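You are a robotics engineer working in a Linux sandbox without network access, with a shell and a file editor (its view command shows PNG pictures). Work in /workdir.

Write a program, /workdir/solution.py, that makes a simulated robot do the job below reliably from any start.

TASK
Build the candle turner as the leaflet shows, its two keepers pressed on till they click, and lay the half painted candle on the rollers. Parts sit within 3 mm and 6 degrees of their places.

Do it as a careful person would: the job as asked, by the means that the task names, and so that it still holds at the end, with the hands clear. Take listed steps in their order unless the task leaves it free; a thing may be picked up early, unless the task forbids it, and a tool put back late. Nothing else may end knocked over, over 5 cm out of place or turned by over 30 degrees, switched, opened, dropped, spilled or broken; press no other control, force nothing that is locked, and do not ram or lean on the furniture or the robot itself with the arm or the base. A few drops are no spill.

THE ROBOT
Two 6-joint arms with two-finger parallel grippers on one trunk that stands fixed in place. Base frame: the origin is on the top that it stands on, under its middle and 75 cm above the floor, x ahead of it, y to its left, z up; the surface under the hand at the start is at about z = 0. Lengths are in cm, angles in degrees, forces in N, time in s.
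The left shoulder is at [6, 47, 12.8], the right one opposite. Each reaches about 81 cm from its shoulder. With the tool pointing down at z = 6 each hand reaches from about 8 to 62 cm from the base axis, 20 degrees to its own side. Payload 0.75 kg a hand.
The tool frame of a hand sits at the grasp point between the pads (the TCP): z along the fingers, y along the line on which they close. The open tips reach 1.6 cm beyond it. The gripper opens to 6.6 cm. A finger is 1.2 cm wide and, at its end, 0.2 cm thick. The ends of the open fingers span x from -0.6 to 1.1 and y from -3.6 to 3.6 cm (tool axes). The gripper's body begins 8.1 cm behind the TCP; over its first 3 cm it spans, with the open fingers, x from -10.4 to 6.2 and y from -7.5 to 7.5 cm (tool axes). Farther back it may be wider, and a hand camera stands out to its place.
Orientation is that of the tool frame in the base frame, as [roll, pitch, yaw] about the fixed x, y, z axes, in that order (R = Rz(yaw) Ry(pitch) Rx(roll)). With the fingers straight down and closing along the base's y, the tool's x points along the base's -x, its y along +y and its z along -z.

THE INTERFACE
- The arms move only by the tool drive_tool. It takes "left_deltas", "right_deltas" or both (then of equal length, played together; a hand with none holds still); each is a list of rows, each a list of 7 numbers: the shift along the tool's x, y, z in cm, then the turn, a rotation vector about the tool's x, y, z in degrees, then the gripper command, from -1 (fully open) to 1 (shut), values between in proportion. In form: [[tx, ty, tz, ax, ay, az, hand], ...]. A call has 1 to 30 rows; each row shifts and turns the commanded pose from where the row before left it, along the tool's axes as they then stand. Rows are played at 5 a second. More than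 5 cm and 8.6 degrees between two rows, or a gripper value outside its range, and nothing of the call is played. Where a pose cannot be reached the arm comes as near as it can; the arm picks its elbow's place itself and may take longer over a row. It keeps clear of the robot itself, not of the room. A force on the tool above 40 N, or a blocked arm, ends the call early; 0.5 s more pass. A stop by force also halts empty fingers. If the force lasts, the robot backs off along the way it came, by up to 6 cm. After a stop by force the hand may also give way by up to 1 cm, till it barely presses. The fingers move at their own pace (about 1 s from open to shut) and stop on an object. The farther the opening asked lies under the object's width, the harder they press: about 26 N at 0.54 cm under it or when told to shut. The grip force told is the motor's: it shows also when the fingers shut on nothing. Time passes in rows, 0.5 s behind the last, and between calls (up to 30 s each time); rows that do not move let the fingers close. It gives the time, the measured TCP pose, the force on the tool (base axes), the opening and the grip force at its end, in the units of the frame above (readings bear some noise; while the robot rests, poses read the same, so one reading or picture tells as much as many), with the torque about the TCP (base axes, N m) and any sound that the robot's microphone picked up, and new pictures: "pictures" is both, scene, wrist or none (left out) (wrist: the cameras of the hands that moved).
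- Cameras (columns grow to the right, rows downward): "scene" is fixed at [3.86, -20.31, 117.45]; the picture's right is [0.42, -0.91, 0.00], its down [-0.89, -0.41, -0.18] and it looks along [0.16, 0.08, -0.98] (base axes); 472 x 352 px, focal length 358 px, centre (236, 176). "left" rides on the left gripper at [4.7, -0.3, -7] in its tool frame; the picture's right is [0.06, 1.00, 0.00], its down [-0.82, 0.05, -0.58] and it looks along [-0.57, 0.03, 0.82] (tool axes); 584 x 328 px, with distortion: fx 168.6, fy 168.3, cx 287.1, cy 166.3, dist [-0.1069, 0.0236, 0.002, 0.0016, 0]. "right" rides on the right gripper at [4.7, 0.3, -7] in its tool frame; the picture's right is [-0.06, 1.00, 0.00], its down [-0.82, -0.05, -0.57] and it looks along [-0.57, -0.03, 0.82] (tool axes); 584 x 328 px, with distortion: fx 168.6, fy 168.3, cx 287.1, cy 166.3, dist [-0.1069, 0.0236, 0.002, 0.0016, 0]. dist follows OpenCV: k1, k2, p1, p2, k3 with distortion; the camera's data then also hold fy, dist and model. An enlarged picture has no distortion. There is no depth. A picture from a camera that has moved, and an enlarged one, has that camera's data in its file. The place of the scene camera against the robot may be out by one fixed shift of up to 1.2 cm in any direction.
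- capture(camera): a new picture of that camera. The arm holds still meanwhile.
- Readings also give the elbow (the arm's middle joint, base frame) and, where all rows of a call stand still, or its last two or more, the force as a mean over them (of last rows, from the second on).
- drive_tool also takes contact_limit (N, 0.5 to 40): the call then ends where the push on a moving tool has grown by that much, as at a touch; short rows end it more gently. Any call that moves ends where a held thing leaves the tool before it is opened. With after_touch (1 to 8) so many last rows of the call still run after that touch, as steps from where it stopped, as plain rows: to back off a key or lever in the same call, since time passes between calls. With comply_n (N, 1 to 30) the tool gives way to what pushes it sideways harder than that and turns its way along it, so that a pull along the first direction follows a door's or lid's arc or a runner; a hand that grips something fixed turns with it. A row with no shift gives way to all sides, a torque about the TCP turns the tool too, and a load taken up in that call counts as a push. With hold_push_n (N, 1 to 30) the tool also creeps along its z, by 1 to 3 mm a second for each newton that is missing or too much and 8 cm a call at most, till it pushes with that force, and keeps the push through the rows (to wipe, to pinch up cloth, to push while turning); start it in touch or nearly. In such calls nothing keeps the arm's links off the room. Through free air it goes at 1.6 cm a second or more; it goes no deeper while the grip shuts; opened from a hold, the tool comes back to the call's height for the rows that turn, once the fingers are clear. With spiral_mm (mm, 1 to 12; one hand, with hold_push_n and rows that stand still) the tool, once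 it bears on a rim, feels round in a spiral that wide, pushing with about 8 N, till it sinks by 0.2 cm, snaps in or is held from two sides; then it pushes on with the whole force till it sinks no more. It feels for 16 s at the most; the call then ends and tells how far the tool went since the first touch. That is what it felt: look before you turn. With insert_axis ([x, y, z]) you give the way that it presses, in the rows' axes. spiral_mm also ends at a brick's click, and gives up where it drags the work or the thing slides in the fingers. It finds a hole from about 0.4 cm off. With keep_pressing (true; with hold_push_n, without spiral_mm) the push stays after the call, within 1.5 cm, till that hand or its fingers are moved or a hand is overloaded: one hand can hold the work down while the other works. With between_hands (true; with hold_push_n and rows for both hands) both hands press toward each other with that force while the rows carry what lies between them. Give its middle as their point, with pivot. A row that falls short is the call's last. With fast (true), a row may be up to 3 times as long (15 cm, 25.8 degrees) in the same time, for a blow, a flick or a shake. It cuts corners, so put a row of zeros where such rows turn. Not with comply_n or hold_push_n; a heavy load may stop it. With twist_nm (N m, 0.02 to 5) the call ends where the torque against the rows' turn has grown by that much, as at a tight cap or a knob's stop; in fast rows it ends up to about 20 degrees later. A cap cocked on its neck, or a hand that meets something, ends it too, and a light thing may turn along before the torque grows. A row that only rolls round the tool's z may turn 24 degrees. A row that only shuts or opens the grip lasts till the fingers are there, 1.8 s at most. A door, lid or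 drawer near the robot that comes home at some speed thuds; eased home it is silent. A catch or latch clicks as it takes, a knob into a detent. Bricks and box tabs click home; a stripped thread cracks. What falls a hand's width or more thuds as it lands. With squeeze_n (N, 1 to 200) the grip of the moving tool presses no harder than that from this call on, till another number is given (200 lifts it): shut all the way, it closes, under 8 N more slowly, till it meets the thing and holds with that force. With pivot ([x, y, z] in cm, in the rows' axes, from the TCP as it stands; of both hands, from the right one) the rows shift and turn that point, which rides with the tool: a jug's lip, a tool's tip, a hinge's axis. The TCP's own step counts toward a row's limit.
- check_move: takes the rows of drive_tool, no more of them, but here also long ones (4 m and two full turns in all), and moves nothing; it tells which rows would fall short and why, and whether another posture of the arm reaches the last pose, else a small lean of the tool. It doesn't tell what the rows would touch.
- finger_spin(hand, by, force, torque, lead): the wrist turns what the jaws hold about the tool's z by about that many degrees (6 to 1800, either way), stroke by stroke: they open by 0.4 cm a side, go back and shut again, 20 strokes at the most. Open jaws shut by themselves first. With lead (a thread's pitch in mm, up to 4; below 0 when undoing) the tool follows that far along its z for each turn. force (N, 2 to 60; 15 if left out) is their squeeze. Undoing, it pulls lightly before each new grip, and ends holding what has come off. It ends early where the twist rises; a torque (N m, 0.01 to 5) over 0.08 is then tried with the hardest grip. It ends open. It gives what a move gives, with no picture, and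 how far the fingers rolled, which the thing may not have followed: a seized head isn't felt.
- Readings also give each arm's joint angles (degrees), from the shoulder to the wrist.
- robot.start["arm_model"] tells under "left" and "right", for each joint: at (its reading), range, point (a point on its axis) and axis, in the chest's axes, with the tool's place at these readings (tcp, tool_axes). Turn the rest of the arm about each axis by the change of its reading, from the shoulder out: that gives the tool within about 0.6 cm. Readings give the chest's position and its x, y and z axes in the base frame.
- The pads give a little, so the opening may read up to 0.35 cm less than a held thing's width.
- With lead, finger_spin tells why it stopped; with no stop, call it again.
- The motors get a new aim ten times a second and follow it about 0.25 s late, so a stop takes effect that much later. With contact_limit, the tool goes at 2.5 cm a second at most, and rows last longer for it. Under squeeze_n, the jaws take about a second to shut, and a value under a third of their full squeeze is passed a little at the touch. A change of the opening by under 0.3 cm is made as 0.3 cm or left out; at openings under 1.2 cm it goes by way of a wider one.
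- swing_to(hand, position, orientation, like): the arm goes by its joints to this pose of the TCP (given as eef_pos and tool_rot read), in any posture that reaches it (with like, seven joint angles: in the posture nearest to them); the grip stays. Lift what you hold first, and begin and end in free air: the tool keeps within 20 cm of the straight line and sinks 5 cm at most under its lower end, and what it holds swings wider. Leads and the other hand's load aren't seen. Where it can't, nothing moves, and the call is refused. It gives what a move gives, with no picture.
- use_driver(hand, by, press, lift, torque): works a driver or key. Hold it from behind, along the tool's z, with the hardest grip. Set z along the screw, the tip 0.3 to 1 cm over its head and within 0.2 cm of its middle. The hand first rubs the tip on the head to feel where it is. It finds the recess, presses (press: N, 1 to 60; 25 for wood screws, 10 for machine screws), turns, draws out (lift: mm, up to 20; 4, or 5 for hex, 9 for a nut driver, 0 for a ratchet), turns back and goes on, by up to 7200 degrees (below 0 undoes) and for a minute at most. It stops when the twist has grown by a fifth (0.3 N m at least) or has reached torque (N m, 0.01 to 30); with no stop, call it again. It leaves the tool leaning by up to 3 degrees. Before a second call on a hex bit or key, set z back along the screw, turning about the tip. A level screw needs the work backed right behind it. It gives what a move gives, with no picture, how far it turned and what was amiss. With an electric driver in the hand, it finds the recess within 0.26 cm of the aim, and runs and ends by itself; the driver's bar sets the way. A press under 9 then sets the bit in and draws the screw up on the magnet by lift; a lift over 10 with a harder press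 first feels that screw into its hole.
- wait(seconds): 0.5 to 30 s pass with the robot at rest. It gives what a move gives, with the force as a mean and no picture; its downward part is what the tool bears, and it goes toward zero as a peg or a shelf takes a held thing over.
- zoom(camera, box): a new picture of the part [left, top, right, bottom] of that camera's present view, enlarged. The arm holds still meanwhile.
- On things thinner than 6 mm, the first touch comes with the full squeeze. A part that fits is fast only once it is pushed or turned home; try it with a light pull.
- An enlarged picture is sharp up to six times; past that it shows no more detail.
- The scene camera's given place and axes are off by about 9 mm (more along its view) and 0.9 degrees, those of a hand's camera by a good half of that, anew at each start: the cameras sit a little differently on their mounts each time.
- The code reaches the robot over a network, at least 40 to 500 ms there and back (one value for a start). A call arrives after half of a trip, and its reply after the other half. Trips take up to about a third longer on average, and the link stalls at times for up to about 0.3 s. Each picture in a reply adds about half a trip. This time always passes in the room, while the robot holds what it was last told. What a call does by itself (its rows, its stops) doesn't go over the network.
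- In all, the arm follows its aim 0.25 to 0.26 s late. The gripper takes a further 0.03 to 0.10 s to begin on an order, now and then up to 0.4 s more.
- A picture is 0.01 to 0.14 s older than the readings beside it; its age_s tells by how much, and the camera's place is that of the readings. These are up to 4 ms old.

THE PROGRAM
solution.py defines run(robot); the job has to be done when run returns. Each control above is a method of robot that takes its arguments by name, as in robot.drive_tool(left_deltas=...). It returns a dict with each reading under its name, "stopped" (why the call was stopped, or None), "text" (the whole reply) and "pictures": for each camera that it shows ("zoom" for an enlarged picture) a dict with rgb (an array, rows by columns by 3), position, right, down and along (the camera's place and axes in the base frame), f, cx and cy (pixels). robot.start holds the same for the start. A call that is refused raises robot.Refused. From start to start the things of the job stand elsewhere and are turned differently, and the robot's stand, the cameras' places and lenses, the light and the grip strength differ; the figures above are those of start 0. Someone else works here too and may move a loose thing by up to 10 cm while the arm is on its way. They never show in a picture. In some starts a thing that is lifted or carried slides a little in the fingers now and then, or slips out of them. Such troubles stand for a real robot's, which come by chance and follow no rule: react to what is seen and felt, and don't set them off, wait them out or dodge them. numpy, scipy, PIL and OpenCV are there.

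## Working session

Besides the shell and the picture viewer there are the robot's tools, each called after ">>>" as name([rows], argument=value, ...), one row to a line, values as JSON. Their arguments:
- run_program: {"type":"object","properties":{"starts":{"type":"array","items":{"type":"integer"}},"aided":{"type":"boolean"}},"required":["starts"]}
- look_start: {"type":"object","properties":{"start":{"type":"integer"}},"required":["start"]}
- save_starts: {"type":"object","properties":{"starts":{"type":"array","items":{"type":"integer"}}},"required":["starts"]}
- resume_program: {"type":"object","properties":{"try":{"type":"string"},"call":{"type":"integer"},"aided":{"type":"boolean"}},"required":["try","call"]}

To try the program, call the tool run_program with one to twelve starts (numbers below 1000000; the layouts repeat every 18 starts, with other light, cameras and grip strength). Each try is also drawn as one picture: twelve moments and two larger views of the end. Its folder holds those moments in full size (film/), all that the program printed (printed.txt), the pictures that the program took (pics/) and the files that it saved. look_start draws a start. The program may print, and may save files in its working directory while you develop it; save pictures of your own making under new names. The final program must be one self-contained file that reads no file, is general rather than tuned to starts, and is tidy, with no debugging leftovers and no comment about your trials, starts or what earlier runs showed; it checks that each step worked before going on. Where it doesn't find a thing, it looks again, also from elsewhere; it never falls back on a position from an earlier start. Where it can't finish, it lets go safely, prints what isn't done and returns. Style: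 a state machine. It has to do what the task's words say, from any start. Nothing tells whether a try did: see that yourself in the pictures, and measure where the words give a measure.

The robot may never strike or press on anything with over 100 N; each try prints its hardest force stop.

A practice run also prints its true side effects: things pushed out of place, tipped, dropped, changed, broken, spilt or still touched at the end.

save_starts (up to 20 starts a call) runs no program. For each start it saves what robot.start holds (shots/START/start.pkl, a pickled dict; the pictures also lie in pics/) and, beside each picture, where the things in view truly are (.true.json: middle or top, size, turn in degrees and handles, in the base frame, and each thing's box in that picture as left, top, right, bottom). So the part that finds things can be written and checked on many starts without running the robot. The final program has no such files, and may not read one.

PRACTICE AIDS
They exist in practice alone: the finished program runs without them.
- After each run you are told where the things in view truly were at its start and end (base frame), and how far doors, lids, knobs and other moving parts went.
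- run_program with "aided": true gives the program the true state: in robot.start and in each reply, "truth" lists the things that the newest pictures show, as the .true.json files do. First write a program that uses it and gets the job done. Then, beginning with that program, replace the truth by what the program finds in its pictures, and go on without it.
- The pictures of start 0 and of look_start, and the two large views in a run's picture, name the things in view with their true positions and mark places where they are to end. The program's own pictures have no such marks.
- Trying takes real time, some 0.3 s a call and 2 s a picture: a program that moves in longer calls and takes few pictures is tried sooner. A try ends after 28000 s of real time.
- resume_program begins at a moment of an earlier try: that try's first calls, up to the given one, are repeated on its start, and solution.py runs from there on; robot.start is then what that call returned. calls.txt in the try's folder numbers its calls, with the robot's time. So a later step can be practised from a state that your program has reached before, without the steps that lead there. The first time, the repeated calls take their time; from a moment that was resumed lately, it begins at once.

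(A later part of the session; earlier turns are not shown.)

```bash
cd /workdir && cat src/d_vision.py src/e_kin.py
```

```text
# ----------------------------------------------------------------------------- pictures

SLACK = 2.0  # how much wider a colour may stray next to a line than on a plain face


def camera_pose(picture):
    u, _, vt = np.linalg.svd(np.c_[picture["right"], picture["down"], picture["along"]])
    return pose(picture["position"], u @ vt)


class View:
    """A picture without distortion; T is the camera's pose (x right, y down, z along)."""

    def __init__(self, picture, T=None):
        rgb = np.asarray(picture["rgb"], np.uint8)
        self.f, self.c = picture["f"], np.array([picture["cx"], picture["cy"]]) - 0.5
        self.T = camera_pose(picture) if T is None else T
        if picture.get("dist") is not None:
            K = np.array([[self.f, 0, self.c[0]], [0, picture.get("fy", self.f), self.c[1]], [0, 0, 1]])
            rgb = cv2.undistort(rgb, K, np.array(picture["dist"], float), None,
                                np.array([[self.f, 0, self.c[0]], [0, self.f, self.c[1]], [0, 0, 1]]))
        self.rgb = rgb
        self.size = np.array(rgb.shape[1::-1])
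        self.smooth = cv2.GaussianBlur(rgb.astype(np.float32), (0, 0), 0.8)
        self.cast = np.zeros(2)

    @property
    def eye(self):
        return self.T[:3, 3]

    def project(self, points):
        p = (np.atleast_2d(points) - self.eye) @ self.T[:3, :3]
        z = np.maximum(p[:, 2], 1e-3)
        return self.c + self.f * p[:, :2] / z[:, None], p[:, 2]

    def rays(self, pixels):
        d = np.c_[(np.atleast_2d(pixels) - self.c) / self.f, np.ones(len(np.atleast_2d(pixels)))]
        return (d / np.linalg.norm(d, axis=1)[:, None]) @ self.T[:3, :3].T

    def on_level(self, pixels, z):
        d = self.rays(pixels)
        return self.eye + d * ((z - self.eye[2]) / np.minimum(d[:, 2], -1e-3))[:, None]

    def shows(self, pixels, margin=0):
        return ((pixels >= margin) & (pixels <= self.size - 1 - margin)).all(-1)

    def colours(self, pixels):
        flat = pixels.reshape(-1, 2).astype(np.float32)
        pad = -len(flat) % 512
        grid = np.r_[flat, np.zeros((pad, 2), np.float32)].reshape(-1, 512, 2)
        out = cv2.remap(self.smooth, grid, None, cv2.INTER_LINEAR, borderMode=cv2.BORDER_REPLICATE)
        return out.reshape(-1, 3)[:len(flat)].reshape(*pixels.shape[:-1], 3)

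    def likeness(self, tone, material, slack=1.0):
        """From 0 to 1: how well tones suit materials."""
        usual = RAMP[material, (tone[..., 0] * 100).astype(int)]
        hue = ((tone[..., 1:] - self.cast - usual[..., 1:]) ** 2).sum(-1) / SPREAD[material] ** 2
        return (1 + (hue + usual[..., 0] ** 2) / (6 * slack ** 2)) ** -3.0


class Outline:
    """Points on the lines that some bodies should show in a view, and what lies on both sides."""

    def __init__(self, view, targets, others=(), spacing=5.0, limit=900):
        self.view = view
        bodies = list(targets) + [b for b in others if not any(b is t for t in targets)]
        a, b, owner = [], [], []
        for i, body in enumerate(targets):
            eye = apply(inv(body.T), view.eye)
            for s in body.shape.solids:
                if s.lines:
                    start, end = s.edges(eye)
                    a.append(apply(body.T, start))
                    b.append(apply(body.T, end))
                    owner.append(np.tile([i, s.radii is not None], (len(start), 1)))
        a, b, owner = np.concatenate(a), np.concatenate(b), np.concatenate(owner)
        length = np.linalg.norm(b - a, axis=1)
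        way = (b - a) / (length[:, None] + 1e-9)
        nearest = a + way * np.clip(((view.eye - a) * way).sum(1), 0, length)[:, None]
        pixels = length * view.f / np.maximum(np.linalg.norm(nearest - view.eye, axis=1), 3)
        count = np.floor(np.minimum(pixels / spacing, 150) + np.arange(len(a)) * 0.618 % 1).astype(int)
        line = np.repeat(np.arange(len(a)), count)
        part = (np.arange(len(line)) - np.repeat(np.cumsum(count) - count, count) + 0.5) / count[line]
        points = a[line] + (b - a)[line] * part[:, None]
        uv, z = view.project(points)
        along = view.project(points + 0.02 * way[line])[0] - uv
        stretch = np.linalg.norm(along, axis=1)
        k = np.flatnonzero((z > 2) & view.shows(uv, 3) & (stretch > 0.002 * view.f / np.maximum(z, 1)))
        k = k[np.linspace(0, len(k) - 1, min(len(k), 4 * limit)).astype(int)]
        points, uv, line = points[k], uv[k], line[k]
        across = along[k][:, ::-1] * [1, -1] / stretch[k, None]
        far = np.linalg.norm(points - view.eye, axis=1)
        n = len(k)
        rays = view.rays(np.r_[uv - 1.6 * across, uv + 1.6 * across])
        rays, depth, which, material, normal, hollow = (
            v.reshape(2, n, *v.shape[1:]) for v in (rays, *trace(bodies, view.eye, rays)))
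        slack = 0.08 + 7 * far / view.f
        step = np.abs(np.minimum(depth[0], 1e3) - np.minimum(depth[1], 1e3)) > 2 * slack
        own, curved = which == owner[line, 0], owner[line, 1] == 1
        slack = slack / np.where(own & curved, np.clip(2 * np.abs((normal * rays).sum(-1)), 0.3, 1), 1)
        mine = own & (np.abs(depth - far) < slack)
        crease = (normal[0] * normal[1]).sum(1) < 0.75
        differ = material[0] != material[1]
        k = np.flatnonzero(mine.any(0) & (depth > far - slack).all(0) & (differ | step | crease))
        k = k[np.linspace(0, len(k) - 1, min(len(k), limit)).astype(int)]
        self.points, self.uv, self.across = points[k], uv[k], across[k]
        self.material, self.line = material[:, k], line[k]
        light = 0.55 * np.maximum(normal[:, k, 2], 0) - 0.45 * hollow[:, k]
        self.shade = light[1] - light[0]
        self.plain = ~differ[k]

    def __len__(self):
        return len(self.points)

    def strength(self, before, after, slope):
        """How well a change from the tones before to those after passes for each point's line."""
        m = self.material.reshape(2, -1, *[1] * (before.ndim - 2))
        change = after - before
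        fit = np.sqrt(self.view.likeness(before, m[0], SLACK) * self.view.likeness(after, m[1], SLACK))
        known = (m[0] > 0) & (m[1] > 0)
        expected = (TONE[m[1]] - TONE[m[0]]) * [0.5, 1, 1]
        expected[..., 0] += 0.5 * self.shade.reshape(m[0].shape)
        change = change * [0.5, 1, 1]
        size = np.linalg.norm(expected, axis=-1)
        agree = (change * expected).sum(-1) / (np.linalg.norm(change, axis=-1) * size + 1e-6)
        sure = known * np.clip(size / 0.2, 0, 1)
        return fit * (1 - sure * 0.85 * np.clip(0.6 - agree, 0, 1)) * slope / (slope + 0.035)

    def candidates(self, reach):
        """Pixels (n, 4, 2) on each point's normal where its line may be, and their weights."""
        t = np.arange(-reach - 3, reach + 4.0)
        line = self.uv[:, None] + t[:, None] * self.across[:, None]
        side = self.across[:, None, ::-1] * [1.5, -1.5]
        rgb = sum(self.view.colours(line + k * side) for k in (-1, 0, 1)) / 3
        tone = tones(rgb)
        level = np.linalg.norm(rgb[:, 2:] - rgb[:, :-2], axis=-1)[:, 1:-1]
        slope = np.linalg.norm((tone[:, 4:-2] - tone[:, 2:-4]) * [0.7, 1, 1], axis=-1) / 2
        left, middle, right = level[:, :-2], level[:, 1:-1], level[:, 2:]
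        peak = (middle >= left) & (middle > right) & self.view.shows(line[:, 3:-3], 2)
        weight = self.strength(tone[:, :-6] * 0.5 + tone[:, 1:-5] * 0.5,
                               tone[:, 6:] * 0.5 + tone[:, 5:-1] * 0.5, slope) * peak
        at = t[3:-3] + np.clip(0.5 * (left - right) / np.minimum(left - 2 * middle + right, -1e-6), -0.5, 0.5)
        best = np.argsort(-weight, axis=1)[:, :4]
        at, weight = np.take_along_axis(at, best, 1), np.take_along_axis(weight, best, 1)
        return self.uv[:, None] + at[..., None] * self.across[:, None], weight

    def best_shift(self, reach):
        """The shift in pixels, within reach, that lays the outline best on the picture."""
        step = max(1.0, reach / 14)
        g = np.arange(-reach, reach + step / 2, step)
        shifts = np.stack(np.meshgrid(g, g), -1).reshape(-1, 2)
        at = self.uv[:, None] + shifts
        w = self.across[:, None] * max(2.0, 0.9 * step)
        before, after = tones(self.view.colours(at - w)), tones(self.view.colours(at + w))
        slope = np.linalg.norm((after - before) * [0.7, 1, 1], axis=-1) / 6
        score = (self.strength(before, after, slope) * self.view.shows(at)).mean(0)
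        return shifts[np.argmax(score * (1 - 0.1 * (shifts ** 2).sum(1) / reach ** 2))]


def pixel_grid(view, step):
    u, v = np.meshgrid(np.arange(step / 2, view.size[0], step), np.arange(step / 2, view.size[1], step))
    return np.c_[u.ravel(), v.ravel()], u.shape


def rough_move(view, bodies, doubt):
    """The move about the eye that lays the bodies' blue and wooden faces best on the picture."""
    rays = view.rays(pixel_grid(view, 14)[0])
    depth, _, material, _, _ = trace(bodies, view.eye, rays)
    blue = material == MATERIAL["mat"]
    k = blue | np.isin(material, [MATERIAL["wood"], MATERIAL["table"]])
    points, sign = rays[k] * depth[k, None], 2.0 * blue[k] - 1
    tone = tones(view.smooth)
    vote = view.likeness(tone, MATERIAL["mat"], SLACK) - view.likeness(tone, MATERIAL["wood"], SLACK)
    vote = np.pad(cv2.GaussianBlur(vote, (0, 0), 3), 1)
    dice, mean, spread = np.random.default_rng(0), np.zeros(6), 3 * doubt
    for count in (1500, 500, 400, 400, 400, 400, 400):
        moves = dice.multivariate_normal(mean, spread, count)
        moved = points @ Rotation.from_rotvec(moves[:, 3:]).as_matrix().transpose(0, 2, 1) + moves[:, None, :3]
        pixels = view.project(moved.reshape(-1, 3) + view.eye)[0]
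        u, v = np.clip(pixels + 1.5, 0, view.size + 1).astype(int).T
        votes = vote[v, u].reshape(count, -1)
        score = votes @ sign / (np.abs(votes).sum(1) + 0.05 * len(sign) + 1)
        best = moves[np.argsort(-score + 0.002 * (moves @ np.linalg.inv(doubt) * moves).sum(1))[:40]]
        mean, spread = best.mean(0), 1.3 * np.cov(best.T)
    return mean


class Fit:
    """The outcome of matching: the move, its covariance, and the share of lines found."""

    def __init__(self, move, covariance, found, count):
        self.move, self.covariance, self.found, self.count = move, covariance, found, count


def prefer(fits, margin):
    """The best of the fits, where each has to beat those before it by a margin."""
    best = fits[0]
    for fit in fits[1:]:
        if fit.found > best.found + margin:
            best = fit
    return best


def match(views, targets, others, doubt, pivot, cameras=False, reach=(14, 7, 4), carried=(), guess=None):
    """Finds the rigid move about pivot that lays the targets' lines on the pictures.

    doubt is the move's covariance, or its six standard deviations. Nothing is changed:
    with `cameras`, the views (and the bodies `carried` with them) are thought to be off,
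    and the inverse of the move corrects them.
    """
    doubt = np.asarray(doubt, float)
    prior = np.linalg.inv(np.diag(doubt ** 2) if doubt.ndim == 1 else doubt)
    state = np.zeros(6) if guess is None else guess
    for r in reach:
        move = nudged(np.eye(4), state, pivot)
        moved = [Body(b.shape, move @ b.T) for b in targets]
        rest = [Body(b.shape, move @ b.T) if cameras else b
                for b in others if not any(b is t for t in targets)] + list(carried)
        lines = [o for o in (Outline(v, moved, rest) for v in views) if len(o) > 3]
        if not lines:
            return Fit(move, np.linalg.inv(prior), 0.0, 0)
        if r > 20:
            seen = [(o, o.uv[:, None] + o.best_shift(r), np.full((len(o), 1), 0.3))
                    for o in (Outline(o.view, moved, rest, limit=160) for o in lines)]
        else:
            seen = [(o, *o.candidates(r)) for o in lines]
        start = [apply(inv(move), o.points) for o, _, _ in seen]
        for width in np.geomspace(0.6 * r, max(1.0, 0.2 * r), 6) * (3 if r > 20 else 1):
            move = nudged(np.eye(4), state, pivot)
            H, g, found, total, count = prior.copy(), -prior @ state, 0.0, 0.0, 0.0
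            for (o, pixels, weight), points in zip(seen, start):
                view, points = o.view, apply(move, points)
                uv, z = view.project(points)
                miss = ((pixels - uv[:, None]) * o.across[:, None]).sum(-1)
                weight = weight / (1 + (miss / width) ** 2) ** 2
                k, best = np.arange(len(uv)), weight.argmax(1)
                miss, weight = miss[k, best], weight[k, best]
                pull = np.c_[o.across, -((uv - view.c) * o.across).sum(1) / view.f] * (view.f / z)[:, None]
                pull = pull @ view.T[:3, :3].T
                J = np.c_[pull, np.cross(points - pivot - state[:3], pull)]
                crowd = 1 + np.bincount(o.line)[o.line] / 6
                w = np.minimum(2 * weight, 1) / crowd / (0.5 + (0.02 * view.f / z) ** 2)
                H += J.T @ (J * w[:, None])
                g += J.T @ (w * miss)
                clear = np.where(o.plain, 0.4, 1.0)
                share = clear / crowd ** 0.75
                found += (share * np.minimum(weight / 0.15, 1) * (np.abs(miss) < 1.5 + 0.05 * view.f / z)).sum()
                total, count = total + share.sum(), count + clear.sum()
            state = state + np.linalg.solve(H, g)
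    return Fit(nudged(np.eye(4), state, pivot), np.linalg.inv(H), found / total, count)


# ----------------------------------------------------------------------------- kinematics


def rot_y(a):
    c, s = np.cos(a), np.sin(a)
    return np.array([[c, 0, s], [0, 1, 0], [-s, 0, c]])


def rot_z(a):
    c, s = np.cos(a), np.sin(a)
    return np.array([[c, -s, 0], [s, c, 0], [0, 0, 1]])


class Linkage:
    """One arm's six joints (radians): waist, shoulder, elbow, forearm roll, wrist, tool roll."""

    def __init__(self, model, chest):
        points = np.array(model["point"], float) + chest
        self.shoulder = points[1]
        self.upper = np.linalg.norm(points[3] - points[1])
        self.fore = np.linalg.norm(points[5] - points[3])
        self.hand = np.linalg.norm(np.array(model["tcp"]) + chest - points[5])
        rise = points[3] - points[1]
        ahead = np.cross(model["axis"][1], EZ)
        self.crank = np.arctan2(rise @ ahead, rise[2]) - model["at"][1] * RAD
        self.range = np.delete(np.array(model["range"], float), 2, 0) * RAD

    def chain(self, q):
        """The tool's pose, and each joint's axis and a point on it."""
        waist = rot_z(q[0])
        elbow = self.shoulder + waist @ rot_y(q[1] + self.crank)[:, 2] * self.upper
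        fore = waist @ rot_y(q[1] + q[2]) @ rot_z(q[3])
        wrist = elbow + fore[:, 2] * self.fore
        R = fore @ rot_y(q[4]) @ rot_z(q[5])
        axes = np.array([EZ, waist[:, 1], waist[:, 1], fore[:, 2], fore[:, 1], R[:, 2]])
        points = np.array([self.shoulder, self.shoulder, elbow, wrist, wrist, wrist])
        return pose(wrist + R[:, 2] * self.hand, R), axes, points

    def tool(self, q):
        return self.chain(q)[0]

    def joints(self, T):
        """The joints for one pose or many, with the elbow up and the wrist bent down."""
        d = T[..., :3, 3] - T[..., :3, 2] * self.hand - self.shoulder
        x, y, z = np.moveaxis(d, -1, 0)
        a, b = self.upper, self.fore
        bend = np.arccos(np.clip(((d * d).sum(-1) - a * a - b * b) / (2 * a * b), -1, 1))
        lean = np.arctan2(np.hypot(x, y), z) - np.arctan2(b * np.sin(bend), a + b * np.cos(bend))
        waist = np.arctan2(y, x)
        c, s, cp, sp = np.cos(waist), np.sin(waist), np.cos(lean + bend), np.sin(lean + bend)
        fore = np.stack([np.stack(v, -1) for v in ((c * cp, s * cp, -sp), (-s, c, 0 * c), (c * sp, s * sp, cp))], -2)
        W = fore @ T[..., :3, :3]
        return np.stack([waist, lean - self.crank, bend + self.crank, np.arctan2(W[..., 1, 2], W[..., 0, 2]),
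                         np.arccos(np.clip(W[..., 2, 2], -1, 1)), np.arctan2(W[..., 2, 1], -W[..., 2, 0])], -1)

    def margin(self, T):
        """Degrees by which poses stay clear of the joints' ends and of stretched postures."""
        q = self.joints(T)
        low = np.maximum(self.range[:, 0], [-np.pi, -np.pi, self.crank + 15 * RAD, -115 * RAD, 10 * RAD, -np.pi])
        high = np.minimum(self.range[:, 1], [np.pi, np.pi, np.pi, 115 * RAD, np.pi, np.pi])
        return np.minimum(q - low, high - q).min(-1) / RAD
```

```bash
cd /workdir && cat src/f_arm.py src/g_scene.py
```

```text
# ----------------------------------------------------------------------------- an arm

# By how much each joint trails its aim: through friction, friction under load, and the load itself.
FRICTION = np.array([0.15, 0.08, 0.44, 0.13, 0.2, 0.18]) * RAD
LOAD_FRICTION = np.array([0.0, 0.6, 0.0, 0.0, 0.0, 0.0]) * RAD
DROOP = np.array([0.0, 0.94, 0.47, 0.45, 0.45, 0.0]) * RAD
GIVE = np.array([1.3, 0.22, 0.25, 4.0, 1.5, 4.0]) * RAD  # and how far it gives to one N m


class Arm:
    """One arm. Its poses are true ones in the kit's frame, unless they are called read or aim.

    What lies between the readings and the truth (the camera's mount, the joints' offsets and
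    sag, the stand's place) is learnt from pictures with a Kalman filter.
    """

    def __init__(self, robot, side):
        self.robot, self.side = robot, side
        start = robot.start
        self.links = Linkage(start["arm_model"][side], np.array(start["chest position"]))
        self.clicks = 0
        self.note(start)
        self.frame = start["pictures"][side]
        self.given_mount = inv(self.read) @ camera_pose(self.frame)
        self.mount, self.stand = self.given_mount.copy(), np.eye(4)
        self.offset, self.sag = np.zeros(6), np.zeros(6)
        self.doubt = np.diag(np.r_[[0.6] * 3, [0.5 * RAD] * 3, np.array([1, 1, 1, 3, 3, 3]) * RAD,
                                   1.3, 1.3, 0.3, np.array([0.3, 0.3, 0.7, 0.01, 0.4, 0.4, 0.6, 0.6, 0.01]) * RAD] ** 2)
        self.drift = np.diag(np.r_[[0] * 6, [0.03 * RAD] * 6, [0.015] * 3, [0] * 9] ** 2)
        self.aim, self.synced = self.read.copy(), False
        self.heading, self.bias = np.zeros(6), np.zeros((2, 6))
        self.jaw = OPEN
        self.cast = np.zeros(2)
        self.park = tool_pose((26, 52 if side == "left" else -52, 25), 0)

    def note(self, reply):
        s = self.side
        R = Rotation.from_euler("xyz", reply[s + "_tool_rot"], degrees=True).as_matrix()
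        self.read = pose(reply[s + "_eef_pos"], R)
        self.opening, self.force = reply[s + "_gripper_width"], np.array(reply[s + "_contact_force"])
        self.clicks += any(word in reply["text"].partition("heard:")[2] for word in ("snap", "click"))
        return reply

    # ---- from readings to the truth and back

    def load(self, q):
        """The weight that each joint bears, in proportion."""
        T, axes, points = self.links.chain(q)
        hand = (points[4] + T[:3, 3]) / 2
        lever = hand - points
        lever[1:3] += 0.7 * ((points[2] + points[4]) / 2 - points[1:3])
        return (np.cross(lever, -EZ) * axes).sum(1) / [1, 60, 40, 10, 10, 10]

    def true(self, q):
        return self.stand @ self.links.tool(q + self.offset + self.sag * self.load(q))

    def joints_for(self, T):
        q = self.links.joints(inv(self.stand) @ T) - self.offset
        return q - self.sag * self.load(q)

    def margin(self, T):
        return self.links.margin(inv(self.stand) @ T)

    @property
    def q(self):
        return self.links.joints(self.read)

    @property
    def tool(self):
        return self.true(self.q)

    @property
    def shoulder(self):
        return apply(self.stand, self.links.shoulder)

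    @property
    def fingers(self):
        return Body(finger_shape(self.opening), self.tool)

    def sensitivity(self):
        """How the camera's pose changes with each thing that is learnt."""
        q, T = self.q, self.tool
        eye, R = apply(T, self.mount[:3, 3]), T[:3, :3]
        _, axes, points = self.links.chain(q + self.offset)
        axes, points = axes @ self.stand[:3, :3].T, apply(self.stand, points)
        joints = np.r_[np.cross(axes, eye - points).T, axes.T]
        stand = np.eye(6)
        stand[:3, 3:] = np.cross(np.eye(3), eye - self.shoulder).T
        return np.c_[np.kron(np.eye(2), R), joints, stand, joints * self.load(q)]

    def learn(self, J, spread, correction, covariance):
        gain = self.doubt @ J.T @ np.linalg.inv(spread)
        step = gain @ correction
        self.doubt = self.doubt - gain @ (spread - covariance) @ gain.T + self.drift
        self.mount = nudged(self.mount, step[:6], self.mount[:3, 3])
        self.offset, self.sag = self.offset + step[6:12], self.sag + step[18:]
        self.stand = nudged(self.stand, step[12:18], self.shoulder)

    # ---- pictures

    def picture(self, zoom=1.0, at=None):
        """A picture, enlarged round the point `at`."""
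        p = self.frame
        size = np.array(p["rgb"].shape[1::-1], float)
        middle = size / 2
        if at is not None:
            d = apply(inv(self.tool @ self.mount), at)
            xy = np.clip(d[:2] / max(d[2], 1.0), -1.5, 1.5)
            middle = [p["cx"], p["cy"]] + p["f"] * xy * (1 - 0.08 * min(xy @ xy, 2))
        half = size / zoom / 2
        middle = np.clip(middle, half, size - half)
        box = [int(round(v)) for v in (*(middle - half), *(middle + half))]
        picture = self.robot.zoom(camera=self.side, box=box)["pictures"]["zoom"]
        self.read = camera_pose(picture) @ inv(self.given_mount)
        view = View(picture, self.tool @ self.mount)
        view.cast = self.cast
        return view

    def find_mount(self):
        """Learns from the open fingers' outline how the camera sits on the hand; true if that is clear."""
        view = self.picture(1.6, self.tool[:3, 3])
        J = self.sensitivity() * (np.arange(len(self.doubt)) < 6)
        spread = J @ self.doubt @ J.T + np.diag([0.01] * 3 + [0.03 * RAD] * 3) ** 2
        fits = [match([view], [self.fingers], [Body(BACKDROP, self.tool)], spread, view.eye, True, (60, 14, 8, 4),
                      guess=np.r_[depth * view.T[:3, 2], 0, 0, 0]) for depth in np.arange(-1.5, 2.6, 0.5)]
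        fit = max(fits, key=lambda f: f.found)
        if fit.found > 0.8:
            self.learn(J, spread, gap(inv(fit.move) @ view.T, view.T), fit.covariance)
        return fit.found > 0.8

    def calibrate(self, view, targets, others, carried):
        """Matches bodies whose places are sure. If they show, corrects the view and learns from it."""
        J = self.sensitivity()
        spread = J @ self.doubt @ J.T + np.diag([0.035] * 3 + [0.1 * RAD] * 3) ** 2
        sigma = np.sqrt(np.diag(spread))
        pixels = 2.5 * view.f * (sigma[3:].max() + sigma[:3].max() / 15)
        reach = [r for r in (50, 24, 14) if r < 2 * pixels] + [8, 4]
        fit = match([view], targets, others, spread, view.eye, True, reach, carried)
        if fit.found < 0.62:
            guess = rough_move(view, others, spread + np.diag([0.2] * 3 + [0.6 * RAD] * 3) ** 2)
            again = match([view], targets, others, spread, view.eye, True, (14, 8, 4), carried, guess)
            fit = prefer([fit, again], 0.05)
        if fit.found < 0.5 or fit.count < 25:
            return False
        T = inv(fit.move) @ view.T
        self.learn(J, spread, gap(T, view.T), fit.covariance)
        view.T = T
        return True

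    # ---- moves

    def drive(self, poses, **options):
        """Plays rows that take the aim through the poses (given as read)."""
        hand = float(np.clip(1 - 2 * self.jaw / OPEN, -1, 1))
        rows = []
        for T in poses:
            d = gap(T, self.aim)
            n = int(max(np.linalg.norm(d[:3]) / 4.8, np.linalg.norm(d[3:]) / RAD / 8.3)) + 1
            start = self.aim
            for i in range(n):
                goal = blend(start, T, (i + 1) / n)
                step = inv(self.aim) @ goal
                rows.append([*map(float, step[:3, 3]), *map(float, rotvec(step) / RAD), hand])
                self.aim = goal
        for i in range(0, len(rows), 30):
            reply = self.note(self.robot.drive_tool(**{self.side + "_deltas": rows[i:i + 30]}, **options))
            if reply["stopped"]:
                break
        astray = np.abs(self.links.joints(self.aim) - self.q).max() > 7 * RAD
        if reply["stopped"] or "hold_push_n" in options or astray:
            self.aim, self.synced = self.links.tool(self.q + self.lag(self.q, 0)), False
        return reply

    def lag(self, q, heading):
        """How far the joints rest behind their aim after moving in the given directions."""
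        share, load = (1 + heading) / 2, self.load(q)
        friction = (FRICTION + LOAD_FRICTION * np.abs(load)) * heading
        return friction - DROOP * load + (1 - share) * self.bias[0] + share * self.bias[1]

    def sync(self):
        """Gives the arm an absolute aim, since a stop leaves the present one in doubt."""
        T = self.links.tool(self.q + self.lag(self.q, 0))
        angles = Rotation.from_matrix(T[:3, :3]).as_euler("xyz", degrees=True)
        self.note(self.robot.swing_to(hand=self.side, position=T[:3, 3].tolist(), orientation=angles.tolist()))
        self.aim, self.synced, self.heading, self.bias = T, True, np.zeros(6), np.zeros((2, 6))

    def follow(self, path, free=True, **options):
        """Takes the joints along a path of readings, making up for their friction.

        What a move through free air falls short by is added to the next one.
        """
        last = self.q
        far = np.abs(path[-1] - last).max() > 8 * RAD
        self.bias *= 0.3 if far else 1.0
        aims = []
        for q in path:
            self.heading = np.clip(self.heading + (q - last) / (0.04 * RAD), -1, 1)
            aims.append(self.links.tool(q + self.lag(q, self.heading)))
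            last = q
        reply = self.drive(aims, **options)
        if free and not reply["stopped"]:
            short = np.clip(last - self.q, -0.6 * RAD, 0.6 * RAD) * (0.4 if far else 0.7)
            self.bias += short * np.array([self.heading < -0.9, self.heading > 0.9])
            self.bias = np.clip(self.bias, -0.8 * RAD, 0.8 * RAD)
        return reply

    def route(self, start, goal, pace):
        """Readings from one pose to another: straight if it is near, else round by the joints."""
        q0, q1 = self.joints_for(start), self.joints_for(goal)
        d = gap(goal, start)
        near = np.linalg.norm(d[:3]) < 16 and np.linalg.norm(d[3:]) < 20 * RAD
        length = max(np.linalg.norm(d[:3]), np.linalg.norm(d[3:]) / RAD / 2, np.abs(q1 - q0).max() / RAD / 2.5)
        n = int(length / pace * 1.2) + 1 + (length > pace)
        t = np.arange(1, n + 1) / n
        t = t - 0.12 * np.sin(2 * np.pi * t) * (np.abs(t - 0.5) * 2) ** 0.5
        if near:
            return [self.joints_for(blend(start, goal, s)) for s in t]
        poses = [self.true(q0 + (q1 - q0) * s) for s in t]
        for T, s in zip(poses, t):
            T[2, 3] = max(T[2, 3], start[2, 3] + d[2] * s)
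        return [self.joints_for(T) for T in poses]

    def move(self, *goals, pace=3.0, **options):
        path, start = [], self.tool
        for goal in goals:
            path += self.route(start, goal, pace)
            start = goal
        return self.follow(path, **options)

    def push(self, goal, force):
        """Pushes straight down at a pose, making up for the way that the joints give."""
        q = self.joints_for(goal)
        T, axes, points = self.links.chain(q)
        give = GIVE * (np.cross(axes, apply(T, TIP) - points) @ (-force * EZ)) / 100
        return self.follow([q + share * give for share in (0.75, 1, 1, 1)], free=False)

    def grip(self, opening, rows=2, **options):
        self.jaw = min(opening, OPEN)
        return self.drive([self.aim] * rows, **options)


def tool_pose(p, yaw=0.0, lean=0.0):
    """Fingers down, turned by yaw about the vertical; the tips lean ahead by `lean`."""
    return pose(p, turn(EZ, yaw) @ np.diag([-1.0, 1.0, -1.0]) @ turn(EY, -lean))


# ----------------------------------------------------------------------------- the scene camera


def balance(view, bodies):
    """Sets the view's colour cast from the blue mat, where enough of that shows."""
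    pixels, _ = pixel_grid(view, 16)
    on_mat = trace(bodies, view.eye, view.rays(pixels))[2] == MATERIAL["mat"]
    tone = tones(view.colours(pixels[on_mat])) - TONE[MATERIAL["mat"]]
    tone = tone[(np.abs(tone) < [0.5, 0.13, 0.11]).all(1)]
    if len(tone) > 30:
        view.cast = 0.8 * np.median(tone[:, 1:], axis=0)
    return view.cast


def find_board(view):
    """The kit's pose in the view's frame, roughly: where a board would cover the most blue."""
    x, y = np.meshgrid(np.arange(-10, 90, 0.5), np.arange(-85, 85, 0.5), indexing="ij")
    pixels = view.project(np.stack([x, y, np.full_like(x, BOARD_TOP)], -1).reshape(-1, 3))[0]
    tone = tones(view.colours(pixels))
    blue = (np.abs(tone - TONE[MATERIAL["mat"]]) < [0.6, 0.13, 0.11]).all(1)
    bare = (tone[:, 1] > 0.12) & (tone[:, 2] > 0.15)
    vote = ((blue - 1.0 * bare) * view.shows(pixels)).reshape(x.shape).astype(np.float32)
    best = (-np.inf, None)
    for yaw in range(-20, 21, 2):
        stamp = np.zeros((171, 171), np.float32)
        cv2.fillConvexPoly(stamp, np.int32(np.round(cv2.boxPoints(((85, 85), (152, 68), -yaw)))), 1.0)
        score = cv2.filter2D(vote, -1, stamp, borderType=cv2.BORDER_CONSTANT)
        i = np.unravel_index(score.argmax(), score.shape)
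        if score[i] > best[0]:
            best = (score[i], pose((x[i], y[i], 0), turn(EZ, yaw)) @ pose((-np.mean(BOARD_X), 0, 0)))
    return best[1]


class SceneCamera:
    """The fixed camera; T is its pose in the kit's frame once that is found."""

    def __init__(self, robot):
        self.robot = robot
        self.frame = View(robot.start["pictures"]["scene"])
        self.given, self.cast = self.frame.T.copy(), np.zeros(2)

    def picture(self, zoom=1.0, at=(0, 0, 0)):
        half = self.frame.size / zoom / 2
        middle = np.clip(self.frame.project(at)[0][0], half, self.frame.size - half)
        box = [int(round(v)) for v in (*(middle - half), *(middle + half))]
        view = View(self.robot.zoom(camera="scene", box=box)["pictures"]["zoom"], self.frame.T)
        view.cast = self.cast
        return view

    def zoom_for(self, width, at):
        """The enlargement at which the picture's height spans `width` round a point."""
        far = np.linalg.norm(self.frame.eye - at)
        return float(np.clip(self.frame.size[1] * far / self.frame.f / width, 1, 6))

    def find_kit(self, kit):
        """Finds the kit's pose in the robot's frame, or None, and the camera's own in the kit's."""
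        view = self.picture()
        self.frame.T = view.T = inv(find_board(view)) @ self.given
        self.cast = balance(view, kit)
        fit = match([view], kit, [], [1.5, 1.5, 0.5, 0.5 * RAD, 0.5 * RAD, 2 * RAD], np.zeros(3), True)
        self.frame.T = inv(fit.move) @ view.T
        views = [self.picture(self.zoom_for(42, p), p) for p in np.array([[0, y, 1] for y in (-22, 0, 22)])]
        fit = match(views, kit, [], [0.5, 0.5, 0.5, 0.5 * RAD, 0.5 * RAD, RAD], np.zeros(3), True, (10, 6, 4))
        self.frame.T = inv(fit.move) @ self.frame.T
        if fit.found < 0.3:
            return None
        T = self.given @ inv(self.frame.T)
        return pose(T[:3, 3] * [1, 1, 0], turn(EZ, rotvec(T)[2] / RAD))
```

```bash
cd /workdir && cat src/h_search.py src/i_plan.py
```

```text
# ----------------------------------------------------------------------------- finding parts


def stance_pose(up, yaw=0.0):
    """A pose in which the part's axis `up` points upward."""
    R = np.eye(3) if up[2] > 0.5 else turn(EX, 180) if up[2] < -0.5 else turn(np.cross(up, EZ), 90)
    return pose(R=turn(EZ, yaw) @ R)


class Ground:
    """The height of whatever a part could lie on."""

    LOW, HIGH, CELL = np.array([-38.0, -42.0]), np.array([24.0, 52.0]), 0.25

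    def __init__(self, bodies, under=None):
        x, y = (np.arange(a, b, self.CELL) + self.CELL / 2 for a, b in zip(self.LOW, self.HIGH))
        eye = np.array([0, 0, 1e4])
        rays = np.stack(np.meshgrid(x, y, 0.0, indexing="ij"), -1).reshape(-1, 3) - eye
        rays /= np.linalg.norm(rays, axis=1)[:, None]
        height = eye[2] + np.minimum(trace(bodies, eye, rays)[0], 2e4) * rays[:, 2]
        self.height = np.maximum(height.reshape(len(x), len(y)), 0 if under is None else under.height)

    def below(self, points):
        k = np.clip(((points[..., :2] - self.LOW) / self.CELL).astype(int), 0, np.array(self.height.shape) - 1)
        return self.height[k[..., 0], k[..., 1]]

    def covers(self, points):
        return ((points[..., :2] > self.LOW) & (points[..., :2] < self.HIGH)).all(-1)

    def settle(self, kind, T):
        """The pose in which a part comes to rest when it is let down from about T."""
        T = kind.tidy(T)
        for bed in kind.beds:
            d = (T[:3, 3] - bed[:3, 3]) * [1, 0 if kind.spin is EY and abs(T[1, 3] - bed[1, 3]) < 3 else 1, 1]
            if np.linalg.norm(d) < 0.7 and min(T[2, 2], abs(T[0, 0])) > 0.98:
                return pose([*T[:2, 3], bed[2, 3]], turn(EZ, np.arctan2(T[1, 0], T[0, 0]) / RAD))
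        points = apply(T, kind.points[kind.normals @ T[2, :3] < -0.65])
        middle = apply(T, kind.points.mean(0))
        d = points - middle
        rise = self.below(points) - points[:, 2]
        tilt = (0, 0) if kind.spin is EZ and abs(T[2, 2]) < 0.5 else (-0.4, 0.4)
        ahead = unit(T[:3, 1] * [1, 1, 0]) if kind.spin is EY else EX
        side = np.cross(EZ, ahead)
        rest = linprog([1, 0, 0], -np.c_[np.ones(len(d)), d @ ahead, d @ side], -rise,
                       bounds=[(None, None), tilt, (0, 0) if kind.spin is EY else tilt])
        lift, a, b = rest.x
        return nudged(T, np.r_[0, 0, lift, b * ahead - a * side], middle)


class Evidence:
    """For each spot of a view: how much likelier each material is than what is expected there."""

    STEP = 3

    def __init__(self, view, bodies):
        self.view = view
        pixels, size = pixel_grid(view, self.STEP)
        self.rays = view.rays(pixels)
        depth, _, material, _, _ = trace(bodies, view.eye, self.rays)
        tone = tones(view.colours(pixels))
        like = np.stack([view.likeness(tone, m).reshape(size) for m in range(len(MATERIALS))])
        material = material.reshape(size)
        near = np.stack([cv2.dilate(np.uint8(material == m), np.ones((3, 3))) for m in range(len(MATERIALS))])
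        self.odds = np.log((like + 0.02) / ((like * near).max(0) + 0.02)).astype(np.float32).clip(-2, 2.5)
        self.depth = depth.reshape(size)

    def score(self, kind, R, places):
        """The mean odds over the faces that a part would show at each of the places."""
        points, normals, materials = kind.marks
        d = places[:, None] + points @ R.T - self.view.eye
        far = np.linalg.norm(d, axis=-1)
        facing = np.maximum(-(d * (normals @ R.T)).sum(-1) / far, 0)
        pixels = self.view.project(d.reshape(-1, 3) + self.view.eye)[0].reshape(*far.shape, 2)
        u, v = np.moveaxis(np.clip((pixels / self.STEP).astype(int), 0, np.array(self.depth.shape[::-1]) - 1), -1, 0)
        shown = facing * self.view.shows(pixels) * (far < self.depth[v, u] + 0.6)
        return (self.odds[materials, v, u] * shown).sum(1) / (0.7 * shown.sum(1) + 0.3 * facing.sum(1))

    def guesses(self, kind, ground, stances):
        """Likely poses of a part, as (score, pose)."""
        odds = self.odds[np.unique(kind.materials)].max(0)
        odds = cv2.blur(odds, (3, 3)).ravel()
        k = np.flatnonzero((odds > 0.35) & np.isfinite(self.depth.ravel()) & (self.rays[:, 2] < -0.2))
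        k = k[np.argsort(-odds[k])]
        found = [(self.score(kind, np.eye(3), T[None, :3, 3])[0] + 0.5, T) for T in kind.beds]
        for up in stances:
            half = np.abs(up) @ (kind.shape.high - kind.shape.low) / 2
            seeds = self.view.eye + self.rays[k] * (self.depth.ravel()[k] + half / self.rays[k, 2])[:, None]
            seeds = seeds[ground.covers(seeds)]
            seeds = seeds[np.sort(np.unique(np.round(seeds[:, :2] / 0.5), axis=0, return_index=True)[1])][:700]
            if not len(seeds):
                continue
            even = kind.twin and abs(up[2]) > 0.5
            step = 360 if kind.spin is EZ and up[2] else 7.5 if kind.shape.size > 6 else 15
            for yaw in np.arange(0, 180 if even else 360, step):
                R = stance_pose(up, yaw)[:3, :3]
                places = seeds - R @ kind.shape.centre
                under = kind.points[kind.normals @ up < -0.85] @ R.T
                places[:, 2] = (ground.below(places[:, None] + under) - under[:, 2]).max(1)
                score = self.score(kind, R, places)
                found += [(score[i] - 0.15 * (up[2] < 0.5), pose(places[i], R)) for i in np.argsort(-score)[:3]]
        return found


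def refine(kind, T, views, bodies, ground, spread=0.6):
    """Fits a part that lies near T to the views. Gives its pose and the share of its lines found.

    The part is taken to rest on the ground, unless it fits clearly better otherwise.
    """
    def fit_from(T, sideways, upward, tilt):
        body = Body(kind.shape, T)
        scale = max(v.f / np.linalg.norm(v.eye - body.centre) for v in views)
        reach = [r for r in (28, 14) if r < 3 * sideways * scale] + [7, 4]
        fit = match(views, [body], bodies, [sideways, sideways, upward, tilt * RAD, tilt * RAD, 0.15 * sideways],
                    body.centre, reach=reach)
        fit.T = kind.tidy(fit.move @ T)
        return fit

    rough = fit_from(ground.settle(kind, T), spread, 0.1, 2)
    fits = [fit_from(ground.settle(kind, rough.T), 0.2, 0.02, 0.5)]
    if fits[0].found < 0.8:
        fits += [fit_from(start, spread, 0.3, 5) for start in (rough.T, T)]
    fit = prefer(fits, 0.08)
    return fit.T, fit.found * min(fit.count / 20, 1)


def search(kind, evidence, bodies, ground, stances, shunned=()):
    """The pose that fits best of all in the pictures, or None."""
    guesses = sorted((g for e in evidence for g in e.guesses(kind, ground, stances)), key=lambda g: -g[0])
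    tried, best = [], (0.2, None)
    for score, T in guesses:
        if score < 0.25 or len(tried) == 5:
            break
        middle = apply(T, kind.shape.centre)
        if any(np.linalg.norm(middle - p) < 2 for p in shunned) or any(
                np.linalg.norm(middle - p) < 2.5 and up @ T[2, :3] > 0.5 for p, up in tried):
            continue
        tried.append((middle, T[2, :3]))
        seen = [e for e in evidence if e.view.shows(e.view.project(middle)[0][0])]
        if seen:
            T, found = refine(kind, T, [e.view for e in seen], bodies, ground)
            score = max(e.score(kind, T[:3, :3], T[None, :3, 3])[0] for e in seen) - 0.15 * (T[2, 2] < 0.5)
            if found > 0.35 and found * score > best[0]:
                best = (found * score, T)
    return best[1]


# ----------------------------------------------------------------------------- planning a grasp


class Hold:
    """A way to hold a part: `grip` is its pose in the tool's frame."""

    def __init__(self, arm, grip, axis, width, cost):
        self.arm, self.grip, self.axis, self.width, self.cost = arm, grip, axis, width, cost
        self.opening = OPEN

    def tool_for(self, T):
        return T @ inv(self.grip)


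def strain(arm, tools):
    """How awkward poses of the tool are for an arm; infinite if it can't work there."""
    above = tools.copy()
    above[..., 2, 3] += 7
    margin = np.minimum(arm.margin(tools), arm.margin(above) + 5)
    tilt = np.arccos(np.clip(-tools[..., 2, 2], -1, 1)) / RAD
    roll = arm.links.joints(inv(arm.stand) @ tools)[..., 5]
    cost = (tilt / 30) ** 2 + (np.maximum(25 - margin, 0) / 15) ** 2 + 0.04 * roll ** 2
    return np.where((margin > 4) & (tilt < 58) & (np.abs(tools[..., 2, 1]) < 0.35), cost, np.inf)


def room_for(tool, opening, bodies, load):
    """How freely a hand can come down to a pose round its load; it can't below zero."""
    lifts = np.array([0, 1, 2.5, 5])[:, None, None] * EZ
    fingers = (apply(tool, finger_points(opening)) + lifts).reshape(-1, 3)
    return min(clearance(fingers, bodies) - 0.1, clearance(apply(tool, PALM), [*bodies, load]) - 0.6)


def holds(kind, T, arms):
    """All ways in which the arms could pinch a part that lies at T."""
    for (point, axis, width, drawback), side in itertools.product(kind.grips, SIDES):
        y = side * T[:3, :3] @ axis
        if abs(y[2]) < 0.33:
            z = unit(y * y[2] - EZ)
            tools = np.array([pose(apply(T, point), np.c_[np.cross(y, z), y, z] @ turn(EY, lean)) @ pose(-PINCH)
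                              for lean in np.arange(-52.5, 53, 7.5)])
            for arm in arms:
                for tool, cost in zip(tools, strain(arm, tools)):
                    if cost < np.inf:
                        yield Hold(arm, inv(tool) @ T, axis, width, cost + drawback)


def room_to_open(hold, kind, T, bodies):
    """By how much the fingers can let go of a part at T; 0 if they have no room at all."""
    tool, load = hold.tool_for(T), Body(kind.shape, T)
    spreads = [s for s in (1.6, 1.2, 0.8, 0.1) if hold.width + s <= OPEN]
    return next((s for s in spreads if room_for(tool, hold.width + s, bodies, load) > 0), 0)


def transfers(kind, T, targets, drawbacks, arms, bodies, release):
    """The ways to take a part from T to one of the targets, as (cost, hold, target), best first."""
    options = list(holds(kind, T, arms))
    if not options or not len(targets):
        return
    targets = np.array(targets)
    costs = np.array([h.cost + drawbacks + strain(h.arm, h.tool_for(targets)) for h in options])
    fits = {}
    for i, j in zip(*np.unravel_index(np.argsort(costs, axis=None)[:1500], costs.shape)):
        hold, target = options[i], targets[j]
        if costs[i, j] == np.inf:
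            return
        if i not in fits:
            openings = (min(hold.width + extra, OPEN) for extra in (1.8, 1.2, 0.7))
            fits[i] = next((o for o in openings if room_for(hold.tool_for(T), o, bodies, Body(kind.shape, T)) > 0), 0)
            hold.opening = fits[i]
        if fits[i] and room_to_open(hold, kind, shifted(target, release * EZ), bodies):
            yield costs[i, j], hold, target


def resting_places(kind, T, bodies, arm):
    """Poses on clear parts of the board in which a part is nearer to upright, and their drawbacks."""
    turns = kind.turns(T)
    ups = [up for up, n in kind.stances if n == max(turns - 1, 0)]
    raised = [Body(Shape(*[s for s in b.shape.filled if s.corners[:, 2].max() > 1 or b.shape is not BOARD]), b.T)
              for b in bodies]
    targets, drawbacks = [], []
    for x, y in itertools.product(np.arange(-13, 15, 3.0), np.arange(-34, 35, 3.0)):
        spot = np.array([x, y, BOARD_TOP])
        room = clearance(spot[None] + 0.2 * EZ, raised)
        ease = strain(arm, tool_pose(spot + 3 * EZ)[None])[0]
        if room < 3.5 or ease == np.inf:
            continue
        for up, yaw in itertools.product(ups, range(0, 360, 360 if kind.spin is EZ and turns < 2 else 30)):
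            S = stance_pose(up, yaw)
            S = shifted(S, spot - apply(S, kind.shape.centre) * [1, 1, 0] - apply(S, kind.shape.corners).min(0) * EZ)
            if room > kind.shape.size + 1.5 or clearance(apply(S, kind.hull), raised) > 1.5:
                more = kind.alike(S) if up[2] < 0.5 or kind.spin is EZ else [S]
                targets += more
                drawbacks += [ease + 4 / room + np.linalg.norm(spot - T[:3, 3]) / 40
                              + max(abs(x - 0.5) - 11, 0) / 3] * len(more)
    return targets, np.array(drawbacks)


def plan(step, T, arms, bodies):
    """How to move a part on from T: (hold, target, whether that is its seat), or None.

    The right hand does the fitting. A part that it can't take well as it lies is first set
    down at a better place.
    """
    kind, fitter = step.kind, arms["right"]

    def direct(T):
        seats = kind.alike(step.seat)
        return next(transfers(kind, T, seats, 0, [fitter], bodies, step.drop + 0.2), (np.inf, None, None))

    cost, hold, seat = direct(T) if kind.turns(T) == 0 else (np.inf, None, None)
    good = 1.0 if step.on else 4.0
    if cost > good:
        ways = transfers(kind, T, *resting_places(kind, T, bodies, fitter), arms.values(), bodies, 0.1)
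        for _, relay, place in itertools.islice(ways, 25):
            if kind.turns(place) or direct(place)[0] < min(cost - 0.5, 2 * good):
                return relay, place, False
    return (hold, seat, True) if hold else None
```

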